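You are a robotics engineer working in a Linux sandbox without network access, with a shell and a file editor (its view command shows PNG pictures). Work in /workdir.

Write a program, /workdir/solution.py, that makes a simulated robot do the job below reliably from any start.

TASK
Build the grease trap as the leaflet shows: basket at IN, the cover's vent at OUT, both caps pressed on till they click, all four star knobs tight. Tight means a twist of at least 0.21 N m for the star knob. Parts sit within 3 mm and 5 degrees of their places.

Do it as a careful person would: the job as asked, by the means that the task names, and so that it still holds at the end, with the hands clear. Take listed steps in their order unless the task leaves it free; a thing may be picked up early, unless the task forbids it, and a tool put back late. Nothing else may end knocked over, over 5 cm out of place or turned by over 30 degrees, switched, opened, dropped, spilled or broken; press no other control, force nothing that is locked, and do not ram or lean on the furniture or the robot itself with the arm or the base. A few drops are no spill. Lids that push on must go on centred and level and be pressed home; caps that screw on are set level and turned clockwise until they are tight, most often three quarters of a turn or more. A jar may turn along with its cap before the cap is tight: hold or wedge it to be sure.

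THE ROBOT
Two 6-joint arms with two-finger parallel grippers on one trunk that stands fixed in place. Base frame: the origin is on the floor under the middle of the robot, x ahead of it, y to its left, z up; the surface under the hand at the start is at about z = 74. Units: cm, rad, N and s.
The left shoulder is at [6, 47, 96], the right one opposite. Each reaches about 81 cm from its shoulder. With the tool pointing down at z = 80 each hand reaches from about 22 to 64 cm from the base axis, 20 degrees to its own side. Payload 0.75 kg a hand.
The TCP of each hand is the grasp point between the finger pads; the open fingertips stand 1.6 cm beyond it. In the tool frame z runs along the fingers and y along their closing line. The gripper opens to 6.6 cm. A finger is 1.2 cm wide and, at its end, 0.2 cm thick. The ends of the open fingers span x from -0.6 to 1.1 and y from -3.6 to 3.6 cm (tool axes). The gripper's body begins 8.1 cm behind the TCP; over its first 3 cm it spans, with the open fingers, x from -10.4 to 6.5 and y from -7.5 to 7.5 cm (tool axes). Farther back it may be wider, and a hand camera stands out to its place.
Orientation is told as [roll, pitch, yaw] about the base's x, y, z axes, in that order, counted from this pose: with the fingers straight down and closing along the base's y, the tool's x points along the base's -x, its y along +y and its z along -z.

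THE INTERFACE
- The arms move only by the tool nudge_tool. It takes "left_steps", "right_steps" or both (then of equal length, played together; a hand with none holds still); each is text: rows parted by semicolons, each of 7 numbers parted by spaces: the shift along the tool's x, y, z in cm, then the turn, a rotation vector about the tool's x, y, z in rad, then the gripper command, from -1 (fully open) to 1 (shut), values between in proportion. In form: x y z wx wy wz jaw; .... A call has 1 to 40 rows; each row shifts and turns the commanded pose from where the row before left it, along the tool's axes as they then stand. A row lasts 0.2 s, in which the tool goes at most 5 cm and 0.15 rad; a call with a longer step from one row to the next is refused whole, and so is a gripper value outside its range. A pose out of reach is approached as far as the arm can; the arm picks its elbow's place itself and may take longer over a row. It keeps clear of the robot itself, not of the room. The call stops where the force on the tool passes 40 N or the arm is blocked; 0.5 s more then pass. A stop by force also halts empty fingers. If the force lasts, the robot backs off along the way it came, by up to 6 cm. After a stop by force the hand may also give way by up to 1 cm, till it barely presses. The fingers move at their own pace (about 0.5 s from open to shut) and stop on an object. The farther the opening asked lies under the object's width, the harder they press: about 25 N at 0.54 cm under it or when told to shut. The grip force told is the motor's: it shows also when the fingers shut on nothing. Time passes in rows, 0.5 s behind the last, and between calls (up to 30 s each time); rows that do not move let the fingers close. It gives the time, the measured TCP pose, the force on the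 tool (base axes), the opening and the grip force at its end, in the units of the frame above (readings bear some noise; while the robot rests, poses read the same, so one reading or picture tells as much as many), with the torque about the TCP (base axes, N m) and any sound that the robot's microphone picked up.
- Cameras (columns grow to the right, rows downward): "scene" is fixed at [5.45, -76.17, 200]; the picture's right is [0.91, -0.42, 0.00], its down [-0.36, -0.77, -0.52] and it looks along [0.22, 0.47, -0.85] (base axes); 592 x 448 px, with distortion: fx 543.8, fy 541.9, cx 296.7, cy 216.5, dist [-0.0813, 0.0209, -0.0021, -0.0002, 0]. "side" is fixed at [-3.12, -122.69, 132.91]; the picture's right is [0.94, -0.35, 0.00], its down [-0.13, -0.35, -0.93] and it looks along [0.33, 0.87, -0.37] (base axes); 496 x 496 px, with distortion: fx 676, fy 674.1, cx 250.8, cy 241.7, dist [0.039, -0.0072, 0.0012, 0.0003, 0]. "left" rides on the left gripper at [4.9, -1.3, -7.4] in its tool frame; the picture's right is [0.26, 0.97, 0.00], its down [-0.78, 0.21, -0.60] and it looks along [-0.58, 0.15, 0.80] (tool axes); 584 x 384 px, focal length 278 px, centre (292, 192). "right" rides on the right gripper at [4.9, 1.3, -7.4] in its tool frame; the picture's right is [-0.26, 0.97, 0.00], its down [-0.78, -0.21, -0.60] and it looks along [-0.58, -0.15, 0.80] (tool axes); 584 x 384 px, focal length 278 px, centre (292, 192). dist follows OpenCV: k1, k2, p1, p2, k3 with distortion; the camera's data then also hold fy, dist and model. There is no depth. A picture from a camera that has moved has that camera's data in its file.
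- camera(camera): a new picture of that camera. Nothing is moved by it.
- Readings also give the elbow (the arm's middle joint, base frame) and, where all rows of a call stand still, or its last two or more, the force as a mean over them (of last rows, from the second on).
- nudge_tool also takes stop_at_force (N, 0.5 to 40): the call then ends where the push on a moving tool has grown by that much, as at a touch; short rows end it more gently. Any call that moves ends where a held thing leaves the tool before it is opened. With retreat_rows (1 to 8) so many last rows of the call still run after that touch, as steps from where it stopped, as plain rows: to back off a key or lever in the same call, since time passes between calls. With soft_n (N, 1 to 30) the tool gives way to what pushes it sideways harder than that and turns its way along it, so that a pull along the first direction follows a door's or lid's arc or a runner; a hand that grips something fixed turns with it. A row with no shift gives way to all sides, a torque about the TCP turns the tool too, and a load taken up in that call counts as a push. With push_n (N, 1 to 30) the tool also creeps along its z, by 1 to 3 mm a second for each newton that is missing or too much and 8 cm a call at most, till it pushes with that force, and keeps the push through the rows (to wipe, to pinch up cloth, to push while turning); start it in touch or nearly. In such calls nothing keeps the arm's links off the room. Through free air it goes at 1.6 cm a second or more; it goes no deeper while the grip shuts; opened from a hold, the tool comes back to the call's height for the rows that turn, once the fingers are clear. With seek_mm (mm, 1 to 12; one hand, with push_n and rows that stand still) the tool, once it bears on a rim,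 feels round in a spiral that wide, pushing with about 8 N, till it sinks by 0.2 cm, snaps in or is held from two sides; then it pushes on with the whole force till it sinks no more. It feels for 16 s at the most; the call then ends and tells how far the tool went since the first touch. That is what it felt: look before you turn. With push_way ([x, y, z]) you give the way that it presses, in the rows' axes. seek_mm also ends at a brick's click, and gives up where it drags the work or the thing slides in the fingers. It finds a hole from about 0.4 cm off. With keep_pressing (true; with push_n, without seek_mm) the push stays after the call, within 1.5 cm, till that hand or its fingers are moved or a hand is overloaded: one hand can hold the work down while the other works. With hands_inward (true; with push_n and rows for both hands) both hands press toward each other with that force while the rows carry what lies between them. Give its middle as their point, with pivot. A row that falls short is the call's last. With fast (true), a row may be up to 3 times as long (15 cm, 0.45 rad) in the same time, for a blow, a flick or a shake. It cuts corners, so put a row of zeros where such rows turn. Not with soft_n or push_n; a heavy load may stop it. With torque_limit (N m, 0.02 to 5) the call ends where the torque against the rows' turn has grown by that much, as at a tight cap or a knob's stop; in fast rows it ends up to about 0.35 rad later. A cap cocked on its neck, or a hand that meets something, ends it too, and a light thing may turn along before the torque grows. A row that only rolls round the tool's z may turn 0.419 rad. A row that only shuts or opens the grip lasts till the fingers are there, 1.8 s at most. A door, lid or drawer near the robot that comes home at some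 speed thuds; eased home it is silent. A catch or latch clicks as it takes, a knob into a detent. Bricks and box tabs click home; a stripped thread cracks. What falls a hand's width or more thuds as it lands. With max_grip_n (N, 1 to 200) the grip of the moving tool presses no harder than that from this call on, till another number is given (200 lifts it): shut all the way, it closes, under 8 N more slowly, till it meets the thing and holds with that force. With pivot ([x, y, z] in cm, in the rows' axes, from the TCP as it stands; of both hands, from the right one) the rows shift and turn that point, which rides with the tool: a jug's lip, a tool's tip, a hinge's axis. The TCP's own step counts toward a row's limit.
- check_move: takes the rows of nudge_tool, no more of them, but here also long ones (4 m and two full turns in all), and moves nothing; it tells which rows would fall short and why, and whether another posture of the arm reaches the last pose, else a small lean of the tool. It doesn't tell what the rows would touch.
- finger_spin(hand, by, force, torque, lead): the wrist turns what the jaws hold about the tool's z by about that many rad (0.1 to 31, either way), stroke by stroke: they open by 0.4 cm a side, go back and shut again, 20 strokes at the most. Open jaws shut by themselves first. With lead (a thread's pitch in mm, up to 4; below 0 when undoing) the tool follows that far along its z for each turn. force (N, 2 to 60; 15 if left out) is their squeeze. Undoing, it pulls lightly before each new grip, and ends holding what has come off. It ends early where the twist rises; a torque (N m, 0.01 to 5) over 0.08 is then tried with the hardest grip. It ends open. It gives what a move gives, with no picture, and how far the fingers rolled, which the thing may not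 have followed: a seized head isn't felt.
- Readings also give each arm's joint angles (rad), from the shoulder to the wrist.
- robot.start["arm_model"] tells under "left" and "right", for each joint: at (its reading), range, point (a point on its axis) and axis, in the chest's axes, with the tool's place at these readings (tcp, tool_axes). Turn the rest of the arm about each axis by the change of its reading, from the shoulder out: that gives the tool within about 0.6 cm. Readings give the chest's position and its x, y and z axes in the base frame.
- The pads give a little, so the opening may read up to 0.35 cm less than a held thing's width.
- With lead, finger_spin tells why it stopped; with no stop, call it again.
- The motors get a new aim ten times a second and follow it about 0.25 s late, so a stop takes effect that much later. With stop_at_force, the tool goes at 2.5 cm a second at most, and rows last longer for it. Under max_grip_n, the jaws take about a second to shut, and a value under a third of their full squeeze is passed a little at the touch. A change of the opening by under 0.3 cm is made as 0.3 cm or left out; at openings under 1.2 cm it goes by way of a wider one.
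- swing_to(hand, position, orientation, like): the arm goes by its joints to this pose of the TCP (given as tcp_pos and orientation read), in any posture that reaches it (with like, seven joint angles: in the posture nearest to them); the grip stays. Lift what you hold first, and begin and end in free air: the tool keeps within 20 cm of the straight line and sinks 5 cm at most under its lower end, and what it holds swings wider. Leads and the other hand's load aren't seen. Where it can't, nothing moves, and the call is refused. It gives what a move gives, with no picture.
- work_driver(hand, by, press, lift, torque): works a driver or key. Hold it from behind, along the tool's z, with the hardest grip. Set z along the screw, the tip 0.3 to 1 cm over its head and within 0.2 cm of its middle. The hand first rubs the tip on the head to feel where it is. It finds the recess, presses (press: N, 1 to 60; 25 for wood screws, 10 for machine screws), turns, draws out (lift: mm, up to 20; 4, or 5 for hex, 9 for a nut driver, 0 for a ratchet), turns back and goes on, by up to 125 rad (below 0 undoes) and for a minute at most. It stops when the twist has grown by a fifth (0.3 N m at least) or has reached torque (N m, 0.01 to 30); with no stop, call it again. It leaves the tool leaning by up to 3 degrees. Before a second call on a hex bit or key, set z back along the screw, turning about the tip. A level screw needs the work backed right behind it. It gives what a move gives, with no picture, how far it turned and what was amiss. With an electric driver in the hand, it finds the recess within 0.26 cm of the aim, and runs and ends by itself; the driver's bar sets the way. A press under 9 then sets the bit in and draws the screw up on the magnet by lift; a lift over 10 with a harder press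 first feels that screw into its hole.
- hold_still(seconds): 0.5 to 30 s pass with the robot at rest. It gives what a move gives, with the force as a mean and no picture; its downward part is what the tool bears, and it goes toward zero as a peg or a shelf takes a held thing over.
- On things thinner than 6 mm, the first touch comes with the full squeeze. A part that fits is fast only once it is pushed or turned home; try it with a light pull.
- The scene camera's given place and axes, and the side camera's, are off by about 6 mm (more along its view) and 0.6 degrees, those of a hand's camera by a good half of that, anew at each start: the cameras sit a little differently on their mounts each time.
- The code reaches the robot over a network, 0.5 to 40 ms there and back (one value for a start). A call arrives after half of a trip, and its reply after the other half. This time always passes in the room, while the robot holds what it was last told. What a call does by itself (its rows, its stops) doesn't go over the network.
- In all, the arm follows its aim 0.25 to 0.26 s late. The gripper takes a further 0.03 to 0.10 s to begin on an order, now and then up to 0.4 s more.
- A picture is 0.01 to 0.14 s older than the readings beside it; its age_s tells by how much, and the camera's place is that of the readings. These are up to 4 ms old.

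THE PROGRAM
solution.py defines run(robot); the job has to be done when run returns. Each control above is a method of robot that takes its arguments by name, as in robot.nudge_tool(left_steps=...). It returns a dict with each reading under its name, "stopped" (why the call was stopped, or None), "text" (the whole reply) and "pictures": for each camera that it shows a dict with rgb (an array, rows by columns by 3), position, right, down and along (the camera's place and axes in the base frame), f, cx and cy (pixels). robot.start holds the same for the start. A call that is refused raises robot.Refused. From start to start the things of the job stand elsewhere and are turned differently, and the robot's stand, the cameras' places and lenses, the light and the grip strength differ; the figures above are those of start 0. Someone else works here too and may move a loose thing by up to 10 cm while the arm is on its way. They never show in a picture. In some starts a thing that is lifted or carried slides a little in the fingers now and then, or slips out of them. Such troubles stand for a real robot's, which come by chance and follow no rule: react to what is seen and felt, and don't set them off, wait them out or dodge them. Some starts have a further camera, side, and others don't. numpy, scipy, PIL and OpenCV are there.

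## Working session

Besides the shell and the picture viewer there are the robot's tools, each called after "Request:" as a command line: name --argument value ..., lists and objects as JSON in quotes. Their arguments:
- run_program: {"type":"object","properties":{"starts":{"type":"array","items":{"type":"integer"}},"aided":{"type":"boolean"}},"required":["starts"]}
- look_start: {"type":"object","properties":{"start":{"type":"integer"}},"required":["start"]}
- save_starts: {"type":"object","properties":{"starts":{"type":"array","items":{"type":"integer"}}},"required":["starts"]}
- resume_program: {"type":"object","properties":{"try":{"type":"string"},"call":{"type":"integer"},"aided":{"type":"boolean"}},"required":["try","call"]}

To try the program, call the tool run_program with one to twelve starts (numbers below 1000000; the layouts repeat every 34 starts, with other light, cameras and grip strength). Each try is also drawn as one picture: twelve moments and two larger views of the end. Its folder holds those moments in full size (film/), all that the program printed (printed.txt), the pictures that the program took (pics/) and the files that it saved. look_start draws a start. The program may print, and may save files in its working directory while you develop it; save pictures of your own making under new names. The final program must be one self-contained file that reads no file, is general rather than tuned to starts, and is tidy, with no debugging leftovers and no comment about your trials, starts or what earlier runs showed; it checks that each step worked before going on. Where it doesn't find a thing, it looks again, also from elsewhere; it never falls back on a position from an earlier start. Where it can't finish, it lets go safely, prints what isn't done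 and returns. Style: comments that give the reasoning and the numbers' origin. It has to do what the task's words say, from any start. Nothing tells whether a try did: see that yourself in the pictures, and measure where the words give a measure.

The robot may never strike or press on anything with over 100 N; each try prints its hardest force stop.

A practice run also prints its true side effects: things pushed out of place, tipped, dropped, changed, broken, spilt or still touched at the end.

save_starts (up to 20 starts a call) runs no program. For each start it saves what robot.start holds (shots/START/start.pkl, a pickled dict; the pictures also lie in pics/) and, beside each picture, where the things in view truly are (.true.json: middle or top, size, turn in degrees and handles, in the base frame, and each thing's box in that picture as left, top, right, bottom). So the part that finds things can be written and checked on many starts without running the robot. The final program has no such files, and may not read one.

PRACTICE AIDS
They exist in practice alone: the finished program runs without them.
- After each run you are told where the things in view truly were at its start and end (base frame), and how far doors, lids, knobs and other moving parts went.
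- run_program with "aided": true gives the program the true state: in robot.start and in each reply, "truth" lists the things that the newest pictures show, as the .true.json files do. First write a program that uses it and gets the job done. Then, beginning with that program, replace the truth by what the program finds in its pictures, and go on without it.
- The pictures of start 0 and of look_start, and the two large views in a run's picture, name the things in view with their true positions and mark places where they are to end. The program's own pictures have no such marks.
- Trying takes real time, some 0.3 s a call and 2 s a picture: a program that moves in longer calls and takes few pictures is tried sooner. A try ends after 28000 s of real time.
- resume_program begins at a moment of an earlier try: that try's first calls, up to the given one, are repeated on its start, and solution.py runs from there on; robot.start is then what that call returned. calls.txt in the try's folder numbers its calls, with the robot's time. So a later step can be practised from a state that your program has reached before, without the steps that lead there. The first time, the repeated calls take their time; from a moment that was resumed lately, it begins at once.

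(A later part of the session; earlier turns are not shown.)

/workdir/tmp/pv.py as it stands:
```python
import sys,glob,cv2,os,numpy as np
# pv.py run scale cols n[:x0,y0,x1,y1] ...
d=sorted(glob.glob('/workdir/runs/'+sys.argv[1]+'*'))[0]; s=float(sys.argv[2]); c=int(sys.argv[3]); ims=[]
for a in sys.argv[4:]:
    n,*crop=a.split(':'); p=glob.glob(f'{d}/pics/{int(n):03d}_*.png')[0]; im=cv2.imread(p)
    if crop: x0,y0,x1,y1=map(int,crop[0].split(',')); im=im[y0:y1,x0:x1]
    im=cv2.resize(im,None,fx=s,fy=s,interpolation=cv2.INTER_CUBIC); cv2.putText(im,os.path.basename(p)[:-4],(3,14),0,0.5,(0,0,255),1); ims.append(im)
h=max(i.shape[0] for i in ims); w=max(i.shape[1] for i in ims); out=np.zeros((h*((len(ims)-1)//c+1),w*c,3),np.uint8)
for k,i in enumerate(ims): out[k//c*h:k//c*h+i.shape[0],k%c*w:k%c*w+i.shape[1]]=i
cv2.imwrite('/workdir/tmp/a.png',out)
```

View /workdir/tmp/a1.png

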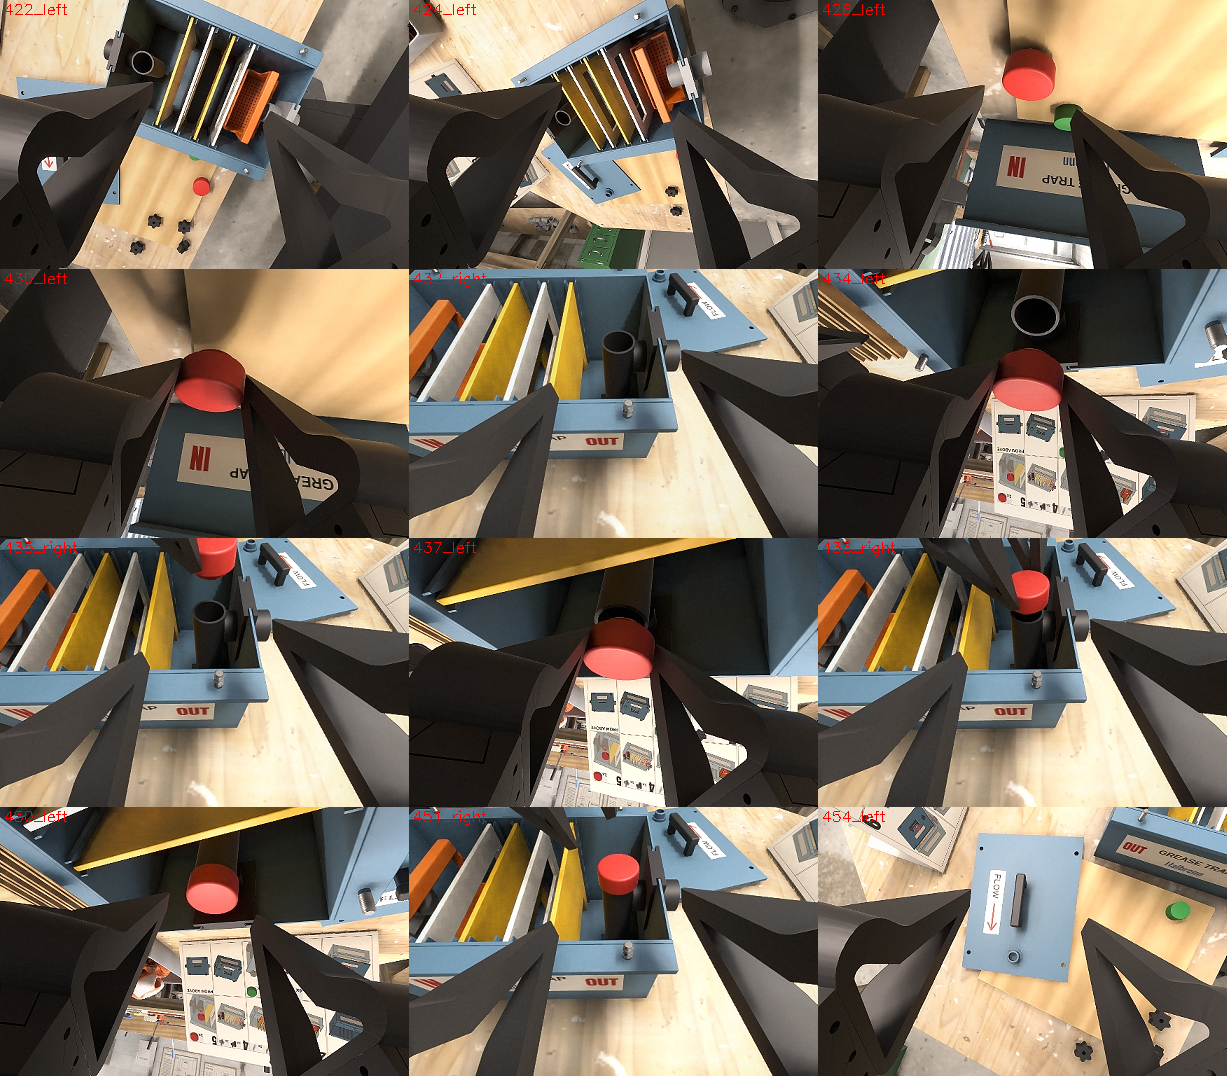

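View /workdir/tmp/a.png

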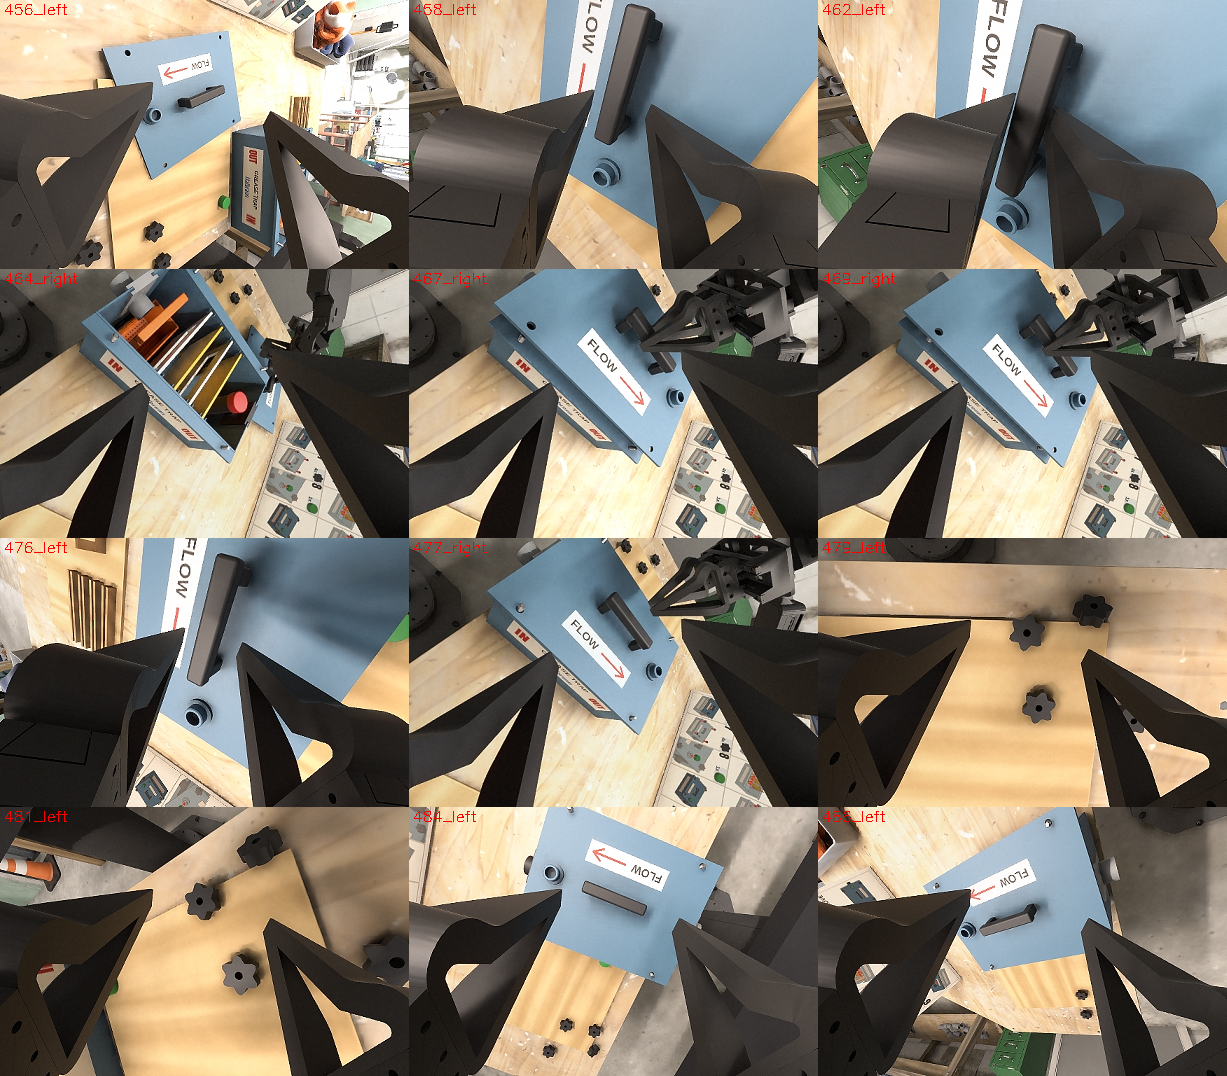

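```bash
cd /workdir; export OMP_NUM_THREADS=1; python tmp/pv.py 050_start235 0.72 3 484 486 489 502 504 507 512 514 516 517 518 520
```

```text
(no output)
```

View /workdir/tmp/a.png

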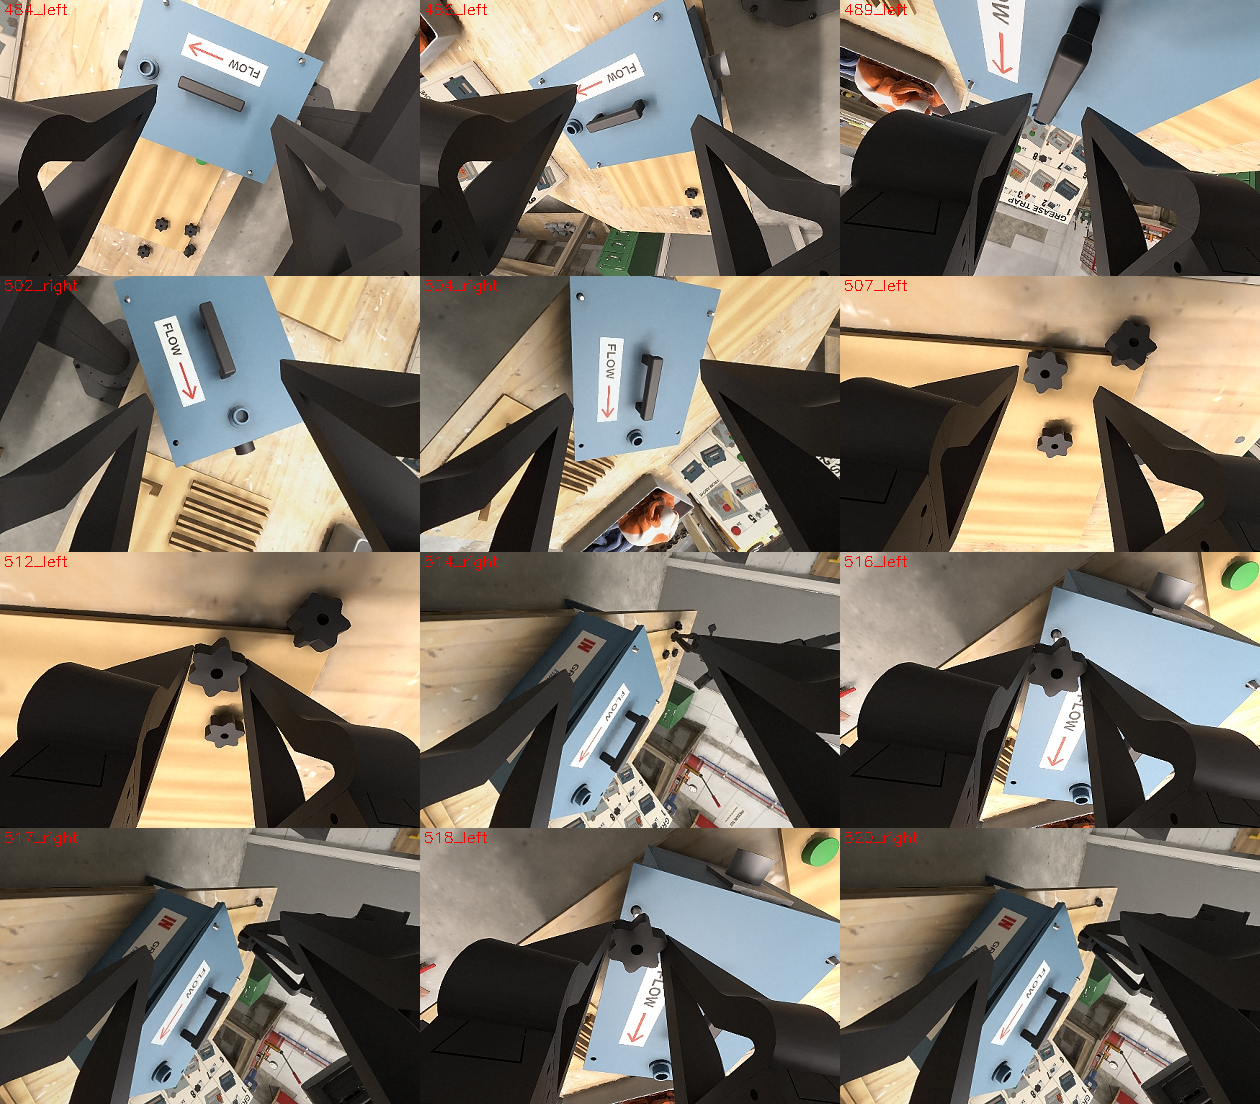

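```bash
cd /workdir; export OMP_NUM_THREADS=1; ls runs/050_start235/pics | grep png | sort -n | awk -F_ '$1>600 && $1<720' | tr '\n' ' '; awk '$1>600 && $1<690' runs/050_start235/calls.txt | awk '{printf "%s:%d:%s ", $1,$2,substr($4,1,1)}'; cat dev/ma_station.py dev/m3_parts.py
```

```text
602_left.png 603_right.png 606_left.png 607_right.png 610_left.png 611_right.png 615_left.png 616_right.png 619_left.png 620_right.png 622_left.png 623_right.png 626_left.png 627_right.png 630_left.png 631_right.png 633_left.png 634_right.png 637_left.png 638_right.png 641_left.png 642_right.png 646_left.png 647_right.png 650_left.png 651_right.png 653_left.png 654_right.png 657_left.png 658_right.png 661_left.png 662_right.png 665_left.png 666_right.png 669_left.png 670_right.png 672_left.png 673_right.png 677_left.png 678_right.png 681_right.png 684_right.png 686_right.png 688_right.png 690_right.png 693_left.png 696_right.png 698_right.png 700_right.png 703_left.png 705_right.png 708_right.png 710_right.png 714_left.png 716_right.png 718_left.png 601:1243:c 602:1250:n 603:1250:c 604:1250:c 605:1258:n 606:1260:n 607:1260:c 608:1260:c 609:1263:n 610:1266:n 611:1266:c 612:1266:c 613:1268:n 614:1271:n 615:1271:c 616:1271:c 617:1273:n 618:1275:n 619:1275:c 620:1275:c 621:1282:n 622:1282:c 623:1282:c 624:1284:n 625:1285:n 626:1286:n 627:1286:c 628:1287:c 629:1293:n 630:1297:n 631:1297:c 632:1301:n 633:1301:c 634:1304:n 635:1304:c 636:1308:n 637:1308:c 638:1311:n 639:1311:c 640:1316:n 641:1322:n 642:1322:c 643:1328:n 644:1333:n 645:1333:c 646:1336:n 647:1336:c 648:1339:n 649:1339:c 650:1346:n 651:1352:n 652:1352:c 653:1356:n 654:1356:c 655:1362:n 656:1365:n 657:1365:c 658:1368:n 659:1368:c 660:1375:n 661:1378:n 662:1378:c 663:1383:n 664:1383:c 665:1388:n 666:1388:c 667:1392:n 668:1392:c 669:1395:n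 670:1395:c 671:1399:n 672:1399:c 673:1403:n 674:1403:c 675:1407:n 676:1407:c 677:1409:n 678:1409:c 679:1415:n 680:1419:n 681:1419:c 682:1423:n 683:1423:c 684:1428:n 685:1434:n 686:1434:c 687:1437:n 688:1437:c 689:1443:n from m9_plan import *
# ======================================================================================
# Stations. Neither arm reaches all over the tank from above, so the tank is drawn to where they do.
# ======================================================================================
UPRIGHT_REACH = 56.5                            # from the shoulder, for a hand that turns a knob without leaning


def level_poses(places):
    """Poses on the table for rows of x, y and yaw."""
    poses = np.tile(np.eye(4), (len(places), 1, 1))
    poses[:, :3, :3] = Rotation.from_rotvec(np.outer(places[:, 2], Z)).as_matrix()
    poses[:, :3, 3] = np.c_[places[:, :2], np.full(len(places), STAND)]
    return poses


def place_of(T):
    return np.array([T[0, 3], T[1, 3], yaw_of(T)])


def haul(a, b):
    """How far the tank's ends travel between places."""
    return np.linalg.norm((b - a)[..., :2], axis=-1) + 13 * np.abs(wrap((b - a)[..., 2]))


class Stations(Planner):
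    def leeway(self, places):
        """How far the tank at these places is from meeting a loose thing, or from leaving the table."""
        points = np.vstack([apply(thing.pose, thing.kind.balls[:, :3]) for thing in self.things
                            if thing is not self.tank and thing.seat is None])
        points = points[np.abs(points[:, 1]) < 36]
        half = np.c_[np.where(points[:, 2] > TABLE + 6, 15.6, 13), np.where(points[:, 2] > TABLE + 11, 9.9, 8)]
        poses = level_poses(places)
        gaps = [(np.abs((points - part[:, None, :3, 3]) @ part[:, :3, :2]) - half).max(2).min(1)
                for part in np.array_split(poses, len(poses) // 200 + 1)]
        feet = placed(np.array([(x * 13, y * 8, 0, 0) for x, y in product(BOTH, BOTH)], float), poses)
        return np.minimum(np.concatenate(gaps) - 1.2, self.on_table(feet).min(1) + 1.0)

    def rate_stations(self):
        """List the places where the tank can stand, and what each step would cost with the tank there."""
        places = np.mgrid[33:60:1.5, -14:17:1.5, -np.pi:np.pi - 0.01:np.pi / 18].reshape(3, -1).T
        self.stations = places[self.leeway(places) > 0]
        things = []
        for step in STEPS:
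            things.append(self.choose(step, things))
        self.station_costs = np.array([self.rate(thing, step) for thing, step in zip(things, STEPS)]).T

    def rate(self, thing, step):
        poses = level_poses(self.stations)
        grasps, turns, seats = GRASPS[thing.name], thing.kind.turns, poses @ step.seat
        reach = np.min([np.linalg.norm(seats[:, :2, 3] - arm.shoulder[:2], axis=1) for arm in self.arms], 0)
        turning = (thing.name == "star knob") * np.interp(reach - UPRIGHT_REACH, (-2, 0, 0.1), (0, 0.3, 3.0))
        if thing.built_in:
            return 4 * turning
        alike = np.array([thing.pose @ turn(Z * k * 2 * np.pi / turns) for k in range(turns)])
        own = grasps.costs + self.crowding(thing, self.tank.pose @ step.seat, np.arange(len(grasps.costs)),
                                           [(self.tank.shape, self.tank.pose)])
        fitting, best = np.flatnonzero(own < own.min() + (0.01 if turns > 2 else 2)), np.inf
        for arm in self.arms:
            takes = self.usable(arm, thing, alike, self.rise_for(thing)).min(0)
            # A part can be set down and taken anew, but there is little room for that where both arms reach.
            detour = 2.5 if np.isfinite(takes).any() and thing.name != "cover" else 5
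            takes = own[fitting] + np.minimum(takes[fitting], np.inf if "plate" in thing.name else detour)
            good = np.argsort(takes)[:80]
            puts = np.vstack([self.grasp_costs(arm, thing, part, step.clear, fitting[good])
                              for part in np.array_split(seats, 8)])
            best = np.minimum(best, (1.5 * puts + takes[good]).min(1))
        beside = (np.abs(((thing.middle - poses[:, :3, 3])[:, None] @ poses[:, :3, :2])[:, 0]) - (13, 9.9)).max(1)
        best += 0.1 * np.maximum(9 - beside, 0) * (thing.middle[2] < TABLE + 8)        # the hand needs room by the part
        return np.minimum(best + turning, 12)

    def best_station(self, costs):
        """Where the tank should go for steps with these costs, with at most one more move to come; None to stay."""
        def effort(a, b):
            return 1.3 + 0.03 * haul(a, b)

        places, here, totals = self.stations, place_of(self.tank.pose), costs.sum(1)
        for k in range(1, costs.shape[1]):
            tails = costs[:, k:].sum(1)
            later = np.argsort(tails)[:30]
            after = (effort(places[:, None], places[later]) + tails[later]).min(1)
            totals = np.minimum(totals, costs[:, :k].sum(1) + after)
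        nearest, best = np.argmin(haul(here, places)), np.argmin(totals + effort(here, places))
        if haul(here, places[nearest]) > 3 or totals[best] + effort(here, places[best]) < totals[nearest]:
            return places[best]

    def station_for(self, thing, step, test):
        """The best station for a part's step at which the test raises no setback; None if the tank is there."""
        costs, here = self.station_costs[:, STEPS.index(step):].copy(), self.tank.pose
        costs[:, 0] = self.rate(thing, step)
        for _ in range(8):
            goal = self.best_station(costs)
            self.set_tank(here if goal is None else level_poses(goal[None])[0])
            try:
                test()
                return goal
            except Setback as setback:
                # The stations round this one will hardly do, and those that promise no more are in doubt.
                apart = haul(place_of(self.tank.pose), self.stations)
                costs[:, 0] += 8 * (apart < 6) + 3 * (costs[:, 0] > costs[np.argmin(apart), 0] - 1)
                reason = setback
            finally:
                self.set_tank(here)
        raise reason

    def way_to(self, goal):
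        """Places of the tank, a cm apart, that lead to the goal: straight, or with a turn at a roomy spot."""
        here, ways = place_of(self.tank.pose), []
        for angle in wrap(goal[2] - here[2]) + np.array([-2 * np.pi, 0, 2 * np.pi]):
            end = np.r_[goal[:2], here[2] + angle]
            spots = np.mgrid[38:57:2.0, -10:13:2.0].reshape(2, -1).T
            if abs(angle) < 4.5:
                ways += [[here, end]] + [[here, np.r_[spot, here[2]], np.r_[spot, end[2]], end] for spot in spots]

        def filled(corners, every):
            return np.vstack([here, *(np.linspace(a, b, int(norm((b - a) * [1, 1, 13]) / every) + 2)[1:]
                                      for a, b in zip(corners, corners[1:]))])

        def cost(places):
            return (np.linalg.norm(np.diff(places, axis=0) * [1, 1, 13], axis=1).sum()
                    + 30 * np.maximum(0.5 - self.leeway(places), 0).sum())

        def strain(places):
            own = GRASPS[self.tank.name].costs
            best = np.min([self.grasp_costs(arm, self.tank, level_poses(places), 0) + own for arm in self.arms], (0, 2))
            return 6 * np.clip(best - 0.7, 0, 4).sum()

        costs, best = [cost(filled(corners, 2.5)) for corners in ways], (np.inf,)
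        for k in np.argsort(costs):
            if costs[k] < best[0]:
                best = min(best, (costs[k] + strain(filled(ways[k], 2.5)), k))
        return filled(ways[best[1]], 1.0)

    def best_pinch(self, places):
        """The arm and grasp that draw the tank farthest along these places, and through how many of them."""
        thing, poses, best = self.tank, level_poses(places), (-np.inf,)
        loose = [(other.shape, other.pose) for other in self.things if other is not thing and other.seat is None]
        # A pinch bears little torque. The table's friction acts on the tank as on a ring of 8 cm radius.
        drag = unit(np.gradient(places, axis=0) * [1, 1, 8])
        levers = (poses[:, None] @ GRASPS[thing.name].poses)[..., :2, 3] - places[:, None, :2]
        torques = np.abs(8 * drag[:, 2:] - levers[..., 0] * drag[:, 1:2] + levers[..., 1] * drag[:, :1])
        for arm in self.arms:
            first = self.usable(arm, thing, poses[:1], 0)[0] + self.own_costs(thing)
            chosen = np.flatnonzero(np.isfinite(first))
            if len(chosen):
                costs = self.grasp_costs(arm, thing, poses, 0, chosen) + 0.06 * torques[:, chosen]
                costs += [self.crowding(thing, pose, chosen, loose) for pose in poses]
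                # Each cm gained is worth a little, and arriving saves a new grasp.
                worth = (0.06 * np.arange(len(poses)) + (np.arange(len(poses)) == len(poses) - 1))[:, None]
                worth = worth - np.maximum.accumulate(costs) - 0.3 * first[chosen]
                worth[:min(3, len(poses) - 1)] = -np.inf
                last, k = np.unravel_index(np.argmax(worth), worth.shape)
                best = max(best, (worth[last, k], arm, chosen[k], last + 1), key=lambda pinch: pinch[0])
        if best[0] == -np.inf:
            raise Setback(f"neither hand can draw the {thing.name} on")
        return best[1:]
from m2_shape import *
# ======================================================================================
# The kit. All sizes were measured by fitting these shapes to close pictures of the parts.
# Each frame has z up when the part is built in, and x along the flow, from IN to OUT.
# ======================================================================================
BOTH = (-1, 1)
TABLE = 74.0
STAND = TABLE + 0.2                             # the height of the tank's frame
RIM = 12.8                                      # top of the tank's walls and flanges
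FLOOR = 0.3                                     # the walls are as thick
RIBS = 2.9                                      # from one plate's slot to the next
SLOTS = -4.0 + RIBS * np.arange(4)
CRADLE = -8.5
NOTCH = 12.85                                   # middle of the end walls
STUDS = [(x, y) for x in (-10.0, 10.0) for y in (-8.9, 8.9)]
STUD_TOP = 14.2
FITTINGS = ("inlet pipe", "outlet tee")
RISER = -3.25                                   # the tee's upright pipe, from its plate
VENT = 9.6
LID = 0.5                                       # thickness of the cover


def tank_shape():
    solids, lines = [box(-13, 13, -8, 8, 0, FLOOR), box(7.43, 11.8, -0.3, 0.3, FLOOR, 1.45)], []
    solids += [pipe(stud, 2, RIM, STUD_TOP, 0.29) for stud in STUDS]
    for s in BOTH:
        solids += [box(-13, 13, s * 7.7, s * 8, FLOOR, RIM), box(-13, 13, s * 8, s * 9.88, RIM - 0.4, RIM),
                   box(s * 12.7, s * 13, -7.7, 7.7, FLOOR, 7)]
        lines.append(((-13, s * 8, RIM), (13, s * 8, RIM)))        # the seam between wall and flange
        for u in BOTH:
            solids.append(prism([(u * 1.85, 7), (u * 7.7, 7), (u * 7.7, RIM), (u * 2.1, RIM), (u * 1.85, 12.4)],
                                0, s * 12.7, s * 13))
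            for x in SLOTS:                                        # ribs, flared at the top
                a, b = x + u * 0.3, x + u * 0.55
                solids += [prism(outline, 1, s * 7.1, s * 7.7) for outline in (
                    [(FLOOR, a), (11.9, a), (11.9, b), (FLOOR, b)],
                    [(11.9, a), (12.66, a + u * 0.22), (12.66, a + u * 0.32), (11.9, b)])]
        lean = s * np.array([0, 0.62, 0.74, 0.3])                  # the cradle's walls form a funnel
        heights = (FLOOR, 1.95, 1.95, FLOOR)
        solids += [prism(list(zip(heights, CRADLE + s * 3.02 + lean)), 1, -4.03, 4.03),
                   prism(list(zip(s * 5.63 + lean, heights)), 0, CRADLE - 2.5, CRADLE + 2.5)]
    return Shape(solids, 0.8, lines)


def basket_shape():
    solids = [box(-2.9, 2.9, -5.5, 5.5, 0, 0.25), box(-0.6, 0.6, -5.5, 5.5, 10.7, 11.8)]
    for s in BOTH:
        solids += [box(s * 2.65, s * 2.9, -5.5, 5.5, 0.25, 6), box(-2.65, 2.65, s * 5.25, s * 5.5, 0.25, 6),
                   box(-0.6, 0.6, s * 5.2, s * 5.5, 6, 10.7)]
    return Shape(solids, 0.4)


def plate_shape(low, high):
    """A baffle that is open between these heights."""
    solids = [box(-0.2, 0.2, s * 5.55, s * 7.55, low, high) for s in BOTH]
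    solids += [box(-0.2, 0.2, -7.55, 7.55, a, b) for a, b in ((0, low), (high, 12.2)) if b > a]
    return Shape(solids, 0.4)


def fitting_shape(*inner):
    """A plate with a groove for the tank's wall and a stub outside (+x), and what it has inside."""
    cheeks = [prism([(0, s * 0.55), (6.4, s * 0.55), (6.4, s * 0.21), (0.5, s * 0.21), (0, s * 0.47)], 1, -2.6, 2.6)
              for s in BOTH]
    return Shape([box(-0.21, 0.21, -1.8, 1.8, 0.6, 6.4), *cheeks, pipe((0, 2.6), 0, 0.55, 2.6, 1.6, 1.38), *inner],
                 0.25)


def cover_shape():
    solids = [box(-13, 13, -9.9, 9.9, 0, LID), box(-4.45, 4.45, -0.68, 0.68, 3.0, 4.05),
              *(box(s * 3.05, s * 4.15, -0.6, 0.6, LID, 3.0) for s in BOTH),
              pipe((VENT, 0), 2, LID, 0.85, 1.5), pipe((VENT, 0), 2, 0.85, 1.85, 1.02, 0.72)]
    label = [(-6.05, -6.53, LID), (6.05, -6.53, LID), (6.05, -3.5, LID), (-6.05, -3.5, LID)]
    return Shape(solids, 0.5, list(zip(label, np.roll(label, 1, 0))),
                 [(np.array([*stud, LID]), 2, 0.35) for stud in STUDS])


def closed_tank_shape():
    hull = Shape([box(-13, 13, -8, 8, 0, RIM), box(-13, 13, -9.88, 9.88, RIM - 0.4, RIM),
                  *(pipe(stud, 2, RIM, STUD_TOP, 0.29) for stud in STUDS)], 0.5)
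    return joined([(cover_shape(), shift(RIM * Z)), (hull, np.eye(4))], 0.5)


def knob_shape():
    lobes = np.array([(1.56, 0.05), (1.43, 0.25), (0.95, 0.55), (-0.95, 0.55), (-1.43, 0.25), (-1.56, 0.05)])
    lobes = np.vstack([lobes, -lobes])
    solids = [prism(lobes @ rot(Z * k * np.pi / 3)[:2, :2], 2, 0.52, 1.6) for k in range(3)]
    for solid in solids:                        # the lobes are rounded: only their upper and lower edges show
        del solid.lines[:len(lobes)]
    return Shape(solids + [pipe((0, 0), 2, 0, 0.52, 0.7)], 0.15, rings=[(1.6 * Z, 2, 0.31)])


def rack_shape():
    """The board with the four plate slots and the two notched stands for the pipes."""
    solids = [box(-13, 13, -16, 16, 0, 0.8)]
    solids += [box(x + s * 0.4, x + s * 0.8, -0.5, 15.5, 0.8, 2.8) for x in RACK_SLOTS for s in BOTH]
    for x, notch, top in ((-8.0, 2.6, 6.3), (7.25, 6.4, 10.25)):
        solids.append(box(x - 0.15, x + 0.15, -12.4, -5.6, 0.8, notch))
        solids += [box(x - 0.15, x + 0.15, -9 + s * 1.85, -9 + s * 3.4, notch, top) for s in BOTH]
    return Shape(solids, 0.5)


RACK_SLOTS = (-10.55, -6.95, -3.35, 0.25)
SHAPES = {
    "tank": tank_shape(),
    "basket": basket_shape(),
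    "weir plate": plate_shape(7.15, 10.2),
    "scum plate": plate_shape(0, 3.5),
    "inlet pipe": fitting_shape(pipe((0, 2.6), 0, -2.6, -0.55, 1.6, 1.38)),
    "outlet tee": fitting_shape(pipe((0, 2.6), 0, -1.8, -0.55, 1.6), pipe((RISER, 0), 2, -4.8, 4.6, 1.6, 1.38)),
    "rodding cap": Shape([pipe((0, 0), 2, 0.7, 2.3, 1.83), pipe((0, 0), 2, 0, 0.7, 1.3)], 0.2),
    "cover": cover_shape(),
    "closed tank": closed_tank_shape(),
    "stud": Shape([pipe((0, 0), 2, 0, 0.76, 0.29)], 0.1, rings=[(0.9 * Z, 2, 0.19)]),       # the end above the cover
    "star knob": knob_shape(),
    "vent cap": Shape([pipe((0, 0), 2, 0, 1.6, 1.42)], 0.2, rings=[(0 * Z, 2, 1.05)]),
    "rack": rack_shape(),
    "board": Shape([box(-14, 14, -16, 16, 0, 0.8)], 0.8),
}
```

```bash
cd /workdir; cat dev/m8_world.py
```

```text
from m7_find import *
# ======================================================================================
# The world: where everything is, how to look at it, and how to get there without touching anything.
# ======================================================================================
PARKED = np.array([-0.9, -0.35, 2.0, 0, 1.3, 0])        # beside the table, out of the other arm's way
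ABOUT_FACE = turn(np.pi * Z)
OVER_ALL = TABLE + 18                                   # till all has been seen, stay well above the tank's height
FARTHEST = 80.0                                         # the leaflet and the box of cloths stand beyond this x
OWN_STAND = (19.5, 84.8)                                # its front (x) and top (z), and the robot's 1.5 cm of berth


class Thing:
    def __init__(self, name, pose):
        self.name, self.kind, self.shape, self.pose = name, copy(KINDS[name]), SHAPES[name], pose
        self.seat = None                        # its pose in the tank's frame, while it lies in or on that
        self.misses = []                        # grasps that have failed on it
        self.built_in = self.clicked = False

    @property
    def middle(self):
        return apply(self.pose, self.shape.middle)


class World:
    def __init__(self, robot):
        self.robot = robot
        self.arms = self.left, self.right = Arm(robot, "left"), Arm(robot, "right")
        self.things, self.pieces, self.tank, self.scene = [], [], None, None
        self.table = self.stations = self.station_costs = None
        self.floor = OVER_ALL                   # the height that the arms keep above

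    def other(self, arm):
        return self.right if arm is self.left else self.left

    def named(self, *names):
        return [thing for thing in self.things if thing.name in names]

    def others(self, *without):
        """Shapes and poses of the things, but for these."""
        for arm in self.arms:
            if arm.held:
                arm.held.pose = arm.tool @ arm.hold
        return [(thing.shape, thing.pose) for thing in self.things if thing not in without]

    def set_tank(self, pose):
        self.tank.pose = pose
        for thing in self.things:
            if thing.seat is not None:
                thing.pose = pose @ thing.seat

    def set_pose(self, thing, pose):
        if thing is self.tank:                  # its ends look alike, but nobody has turned it right round
            return self.set_tank(pose if pose[:3, 0] @ thing.pose[:3, 0] > 0 else pose @ ABOUT_FACE)
        if thing.kind.turns == 12 and tilt_of(pose) > 0.1:          # a round thing: let its x lie level
            pose = pose @ turn(Z * np.arctan2(-pose[2, 0], pose[2, 1]))
        seat = inv(self.tank.pose) @ pose
        x, y, z = np.abs(apply(seat, thing.shape.middle))
        thing.pose, thing.seat = pose, seat if x < 13.8 and y < (9.9 if z > RIM else 8) else None

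    def absorb(self, part):
        """A finished part counts as a piece of the tank; its bright edges help to see where that stands."""
        self.things.remove(part)
        self.pieces.append(part)
        if part.name == "cover":                # only the pipes' plates stay in sight
            self.things[0] = self.tank = Thing("closed tank", self.tank.pose)
            self.pieces = [piece for piece in self.pieces if piece.name in FITTINGS]
        bare, self.tank.kind.filled = SHAPES[self.tank.name], True
        self.tank.shape = self.tank.kind.shape = joined(
            [(bare, np.eye(4)), *((piece.shape, piece.seat) for piece in self.pieces)], bare.pitch)

    # ---- keeping clear ----

    def gaps(self, balls, things):
        """How far each ball stays from the table, the robot's stand and these things, told up to 3 cm."""
        points, radii = balls[..., :3].reshape(-1, 3), balls[..., 3].ravel()
        gaps = np.minimum(np.minimum(points[:, 2] - self.floor, (points[:, ::2] - OWN_STAND).max(1)) - radii, 3.0)
        for shape, T in things:
            local = apply(inv(T), points)
            near = np.flatnonzero((np.abs(local - shape.middle) - shape.half).max(1) - radii < gaps)
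            gaps[near] = np.minimum(gaps[near], -shape.depth(local[near]) - radii[near])
        return gaps.reshape(balls.shape[:-1])

    def room(self, arm, path):
        """The least gap at each posture. The other arm is given 2 cm more than the things."""
        balls, partner = arm.balls(path), self.other(arm)
        gaps = self.gaps(balls, self.others(arm.held)).min(1)
        return np.minimum(gaps, between(balls, partner.balls([partner.q])[0]) - 2)

    def ways(self, arm, goal):
        """Ways by the joints to this posture that rise ever higher at either end: first straight up, then a little
        to the roomiest side."""
        def rise(q, aside=np.zeros(3)):
            postures = [q]
            for height in (4, 8, 13, 19):
                T = shift(aside + height * Z) @ chain(arm.side, q)[0]
                inward = unit((arm.shoulder - T[:3, 3]) * [1, 1, 0])
                poses = np.array([shift(cm * inward) @ T for cm in range(25)])
                postures.append(arm.joints(poses[np.argmax(arm.margin(poses) > 0)]))
            return postures

        def filled(corners):
            levers = np.array([55, 55, 45, 20, 20, 8])              # cm that the hand moves per rad
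            return np.vstack([corners[0], *(np.linspace(a, b, int(np.abs((b - a) * levers).max() / 1.5) + 2)[1:]
                                            for a, b in zip(corners, corners[1:]))])

        def roomiest(q):
            rises = [rise(q), *(rise(q, 2.5 * rot(k * np.pi / 4 * Z) @ X) for k in range(8))]
            return max(rises, key=lambda corners: np.log(np.clip(self.room(arm, filled(corners)), 0.01, 2.2)).mean())

        for lifted in (rise, roomiest):
            ups, downs = lifted(arm.q), lifted(goal)
            for up, down in sorted(product(range(5), repeat=2), key=sum):
                yield filled(ups[:up + 1] + downs[down::-1])

    def route(self, arm, goal):
        """The first of these ways that is free, else the least tight one that touches nothing; or None."""
        best = (-1.0, None)
        for path in self.ways(arm, goal):
            balls = arm.balls(path)
            way = np.r_[0, np.cumsum(np.linalg.norm(np.diff(balls[..., :3], axis=0), axis=2).max(1))]
            gaps = self.room(arm, path)
            # The arm cuts corners by about 1 cm, so ask for 2.2; the ends may be tighter, and open up from there.
            needs = np.minimum(2.2, np.minimum(min(gaps[0], 0.7 * gaps[0]) + 0.08 * way,
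                                               min(gaps[-1], 0.7 * gaps[-1]) + 0.08 * (way[-1] - way)))
            out = balls[..., 0].max(1)
            spare = min((gaps - needs).min(), max(FARTHEST, out[0] + 1, out[-1] + 1) - out.max())
            if spare > -0.05:
                return path[1:]
            if spare > best[0] and gaps[1:-1].min() > min(0.2, gaps[0], gaps[-1]):
                best = spare, path[1:]
        return best[1]

    def go(self, arm, goal):
        """Take the arm to a posture or a pose of its tool."""
        goal = arm.joints(goal) if goal.ndim == 2 else goal
        path = self.route(arm, goal)
        if path is None and np.abs(self.other(arm).q - PARKED).max() > 0.2 and not self.other(arm).held:
            self.go(self.other(arm), PARKED)
            path = self.route(arm, goal)
        if path is None:
            raise Setback(f"no free way for the {arm.name} arm")
        if not arm.follow(path, pace=3.0 if arm.held else 4.0):
            raise Setback(f"the {arm.name} arm was stopped: {arm.reply['stopped']}")
        if norm((arm.tool - chain(arm.side, goal)[0])[:3, 3]) > 2.5:
            raise Setback(f"the {arm.name} arm has not got where it was sent")

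    # ---- looking ----

    def picture(self, arm):
        view, partner = arm.picture(), self.other(arm)
        balls = partner.balls([partner.q])[0]
        view.blank_balls(balls[balls[:, 3] > 0] + [0, 0, 0, 0.15])
        return view

    def viewpoints(self, arm, spot, distance, cost, target, keep_off):
        """Free postures for looking at a spot: the nearest first, and of these the one with the least
        cost(ways of looking, postures)."""
        for extra in (0, 6, 12):
            poses = arm.viewpoints(spot, distance + extra)
            eyes, postures = (poses @ arm.mount)[:, :3, 3], arm.joints(poses)
            costs = cost(unit(spot - eyes), postures) + 0.25 * (np.abs(postures - arm.q) * [1, 1, 1, 1, 1, 0.4]).max(1)
            costs += np.maximum(np.abs(postures[:, 3]) - 1.2, 0)        # a forearm that is rolled far sticks out
            for shape, T in self.others(target, self.other(arm).held):
                costs += 2 * (shape.entry(apply(inv(T), spot), apply(inv(T), eyes)) < 1)
            for posture in postures[np.argsort(costs)[:150]]:
                balls = arm.balls([posture])
                if (self.room(arm, [posture])[0] > 2.0 and balls[..., 0].max() < FARTHEST - 4
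                        and (keep_off is None or between(balls, keep_off)[0] > 4.5)):
                    yield posture

    def look(self, arm, spot, distance, cost, target=None, keep_off=None):
        """Take a picture from the best viewpoint that the arm gets to."""
        arm.jaw, failed = OPEN, []
        for posture in self.viewpoints(arm, spot, distance, cost, target, keep_off):
            if all(np.abs(posture - q).max() > 0.5 for q in failed):
                try:
                    self.go(arm, posture)
                    return self.picture(arm)
                except Setback:
                    failed.append(posture)
            if len(failed) > 2:
                break
        raise Setback(f"the {arm.name} hand has no place to look from")

    def look_down(self, arm, spot, distance, target=None, unlike=None):
        """Look from above, or from 30 degrees aside of an earlier view, which tells the distance."""
        def cost(ways, _):
            lean = np.arccos(-ways[:, 2])
            if unlike is None:
                return lean
            apart = np.arccos(np.clip(ways @ unit(spot - unlike.pose[:3, 3]), -1, 1))
            return 0.6 * lean + 2 * np.maximum(0.55 - apart, 0)

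        return self.look(arm, spot, distance, cost, target)

    def sweep(self, arms, around, distance=40):
        """Pictures of the table by these arms, beginning with the parts of it that lie nearest to a point."""
        spots = [(arm, np.array([x, -arm.side * y, TABLE + 1])) for arm in arms
                 for x in (38, 60) for y in (3, 26, 50)]
        for arm, spot in sorted(spots, key=lambda entry: norm(entry[1] - around)):
            try:
                self.make_way(arm, spot)
                yield self.look_down(arm, spot, distance)
            except Setback as setback:
                print(f"a look is left out: {setback}")

    def make_way(self, arm, spot):
        """Park the other arm if it is about this spot."""
        partner = self.other(arm)
        if not partner.held and norm((partner.tool[:3, 3] - spot)[:2]) < 42:
            self.go(partner, PARKED)

    # ---- the first look round ----

    def spot_tank(self):
        """A first, rough pose of the tank."""
        self.scene = View(self.robot.camera(camera="scene")["pictures"]["scene"])
        for view in concat([self.scene], self.sweep(self.arms, np.array([48, 0, TABLE + 7]))):
            found = find(KINDS["tank"], [view], [])
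            if found and found.share > 0.4:
                return found.pose
        raise Setback("the tank is nowhere to be seen")

    def calibrate(self, rough):
        """Let both arms look at the tank out of six postures that differ as much as they can. Returns its pose,
        and whether the pictures agree on that."""
        shape, calibration, mark, votes = SHAPES["tank"], Calibration(self.arms), None, 0

        def has_seen_enough(arm):
            # Only what both arms have seen in the same place ties them to each other.
            marks = [seen.mark for seen in calibration.sightings if seen.arm is arm]
            return len(marks) >= 6 and sum(other is mark for other in marks) >= 3

        for arm in self.arms * 2:
            used = []

            def cost(ways, postures):
                apart = [np.linalg.norm((postures - q) * [2, 2, 2, 1, 1.5, 0.7], axis=1) for q in used]
                return np.arccos(-ways[:, 2]) - (np.min(apart, 0) if used else 0) + (np.abs(postures[:, 5]) > 2.2)

            while not has_seen_enough(arm):
                if len(used) > 14:
                    raise Setback(f"the {arm.name} camera does not make out the tank")
                if not used:
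                    self.go(self.other(arm), PARKED)
                if mark is None:
                    mark, votes = calibration.add_mark(shape, level(rough, STAND), spread(2.5, 0.15, 0.1, 4)), 0
                view = self.look(arm, apply(mark.pose, 7 * Z), 37, cost)
                used.append(arm.q)
                found = calibration.look_for(mark, view)
                if found and found.share > 0.33:
                    # A fit may be a rib off. And only ribs and cradle tell IN from OUT, so all pictures vote on that.
                    same, other = (best_of(fit(shape, found.pose @ shift(k * RIBS * X) @ way, spread(0.6, 0.6, 1.5, 1),
                                               [view]) for k in (0, -1, 1)) for way in (np.eye(4), ABOUT_FACE))
                    votes += same.score - other.score
                    other.pose = other.pose @ ABOUT_FACE
                    calibration.add(mark, view, best_of([same, other]))
                elif found := find(KINDS["tank"], [view], []):      # it may have been moved
                    mark, rough = None, found.pose
            arm.calibrated = True
        return mark.pose if votes > 0 else mark.pose @ ABOUT_FACE, calibration.is_sound()

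    def survey(self, arm, names, distance=40):
        """Look over this arm's side of the table till one thing has been found for each name."""
        views, names = [], list(names)
        for view in self.sweep([arm], np.array([45, -40 * arm.side, TABLE]), distance):
            views.append(view)
            if len(views) < 4:
                continue
            for name in list(names):
                pose = self.pick_out(arm, KINDS[name], views)
                if pose is not None:
                    self.add(name, pose)
                    names.remove(name)
            if not names:
                break
        return names

    def pick_out(self, arm, kind, views):
        """The pose of a further thing of this kind on which the views agree, or None."""
        others, large = self.others(), kind.shape.radius > 15

        def agreed(pose):
            # From afar the views are a few mm at odds, which costs edges; the colour tells true from false.
            found = fit(kind.shape, pose, spread(1.3, 0.4, 1, 2) if large else spread(0.5, 0.5, 6, 5), views, others)
            if found and found.share > 0.26:
                seen, overlaps = np.array([Outlines(view, kind, others).match(found.pose) for view in views]).T
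                overlap = seen @ overlaps / (seen.sum() + 0.01)
                found.backers, found.merit = (np.minimum(seen, overlaps) > 0.35).sum(), found.share * overlap ** 2
                return found if found.merit > 0.07 else None

        singles = [find(kind, [view], others) for view in views + [self.scene] * int(large)]
        candidates = filter(None, (agreed(single.pose) for single in singles if single))
        for found in sorted(candidates, key=lambda candidate: -candidate.merit):
            if found.backers < 2:                                   # a small thing fits many a dark edge
                views.append(self.look_down(arm, apply(found.pose, kind.shape.middle), 36))
                found = agreed(found.pose)
            if found and found.backers > 1:
                return found.pose

    def look_round(self):
        """Find the whole kit. Each half comes on a board of its own; what is not there is sought on both sides
        again, from nearer and from farther."""
        self.things, self.floor = [], OVER_ALL
        for arm in self.arms:
            arm.follow(np.linspace(arm.q, PARKED, 12)[1:], pace=4.5)
        pose = self.spot_tank()
        for _ in range(3):
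            pose, sound = self.calibrate(pose)
            if sound:
                break
        else:
            raise Setback("the pictures of the tank do not agree")
        self.tank = Thing("tank", pose)
        self.things = [self.tank]
        missing = self.survey(self.right, ["full rack", "basket", "outlet tee"])
        missing = self.survey(self.left, ["cover", "board", "rodding cap", "vent cap", *["star knob"] * 4, *missing])
        for distance, arm in product((34, 46, 38), self.arms):
            missing = missing and self.survey(arm, missing, distance)
        if set(missing) - {"board"}:
            raise Setback(f"not found: {', '.join(missing)}")
        self.floor = TABLE
        self.outline_table()

    def outline_table(self):
        """The table is sure to be under all that lies on it; the boards keep 4 cm from its edge."""
        points = [apply(thing.pose, thing.shape.solids[0].corners * 1.2) for thing in self.named("rack", "board")]
        self.table = ConvexHull(np.vstack([*points, *(thing.middle for thing in self.things)])[:, :2]).equations

    def add(self, name, pose):
        if name != "full rack":
            self.things.append(Thing(name, level(pose) if name == "board" else pose))
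            return
        rack = level(pose)
        new = [Thing("inlet pipe", rack @ RACK_STAND), *(Thing(n, rack @ rack_slot(k)) for k, n in enumerate(PLATES))]
        self.things += [Thing("rack", rack), *new]


def between(balls, fixed):
    """For each set of balls, its least gap to the fixed ones. The fingers' many small balls are thinned out."""
    balls, fixed = (b[..., (b.reshape(-1, *b.shape[-2:])[0, :, 3] > 1) | (np.arange(b.shape[-2]) % 5 == 0), :]
                    for b in (balls, fixed))
    apart = np.linalg.norm(balls[..., None, :3] - fixed[:, :3], axis=-1) - balls[..., None, 3] - fixed[:, 3]
    return apart.min((-1, -2))


def level(T, z=TABLE):
    """The nearest pose that stands on the table."""
    return flat(T[0, 3], T[1, 3], z, yaw_of(T))
```

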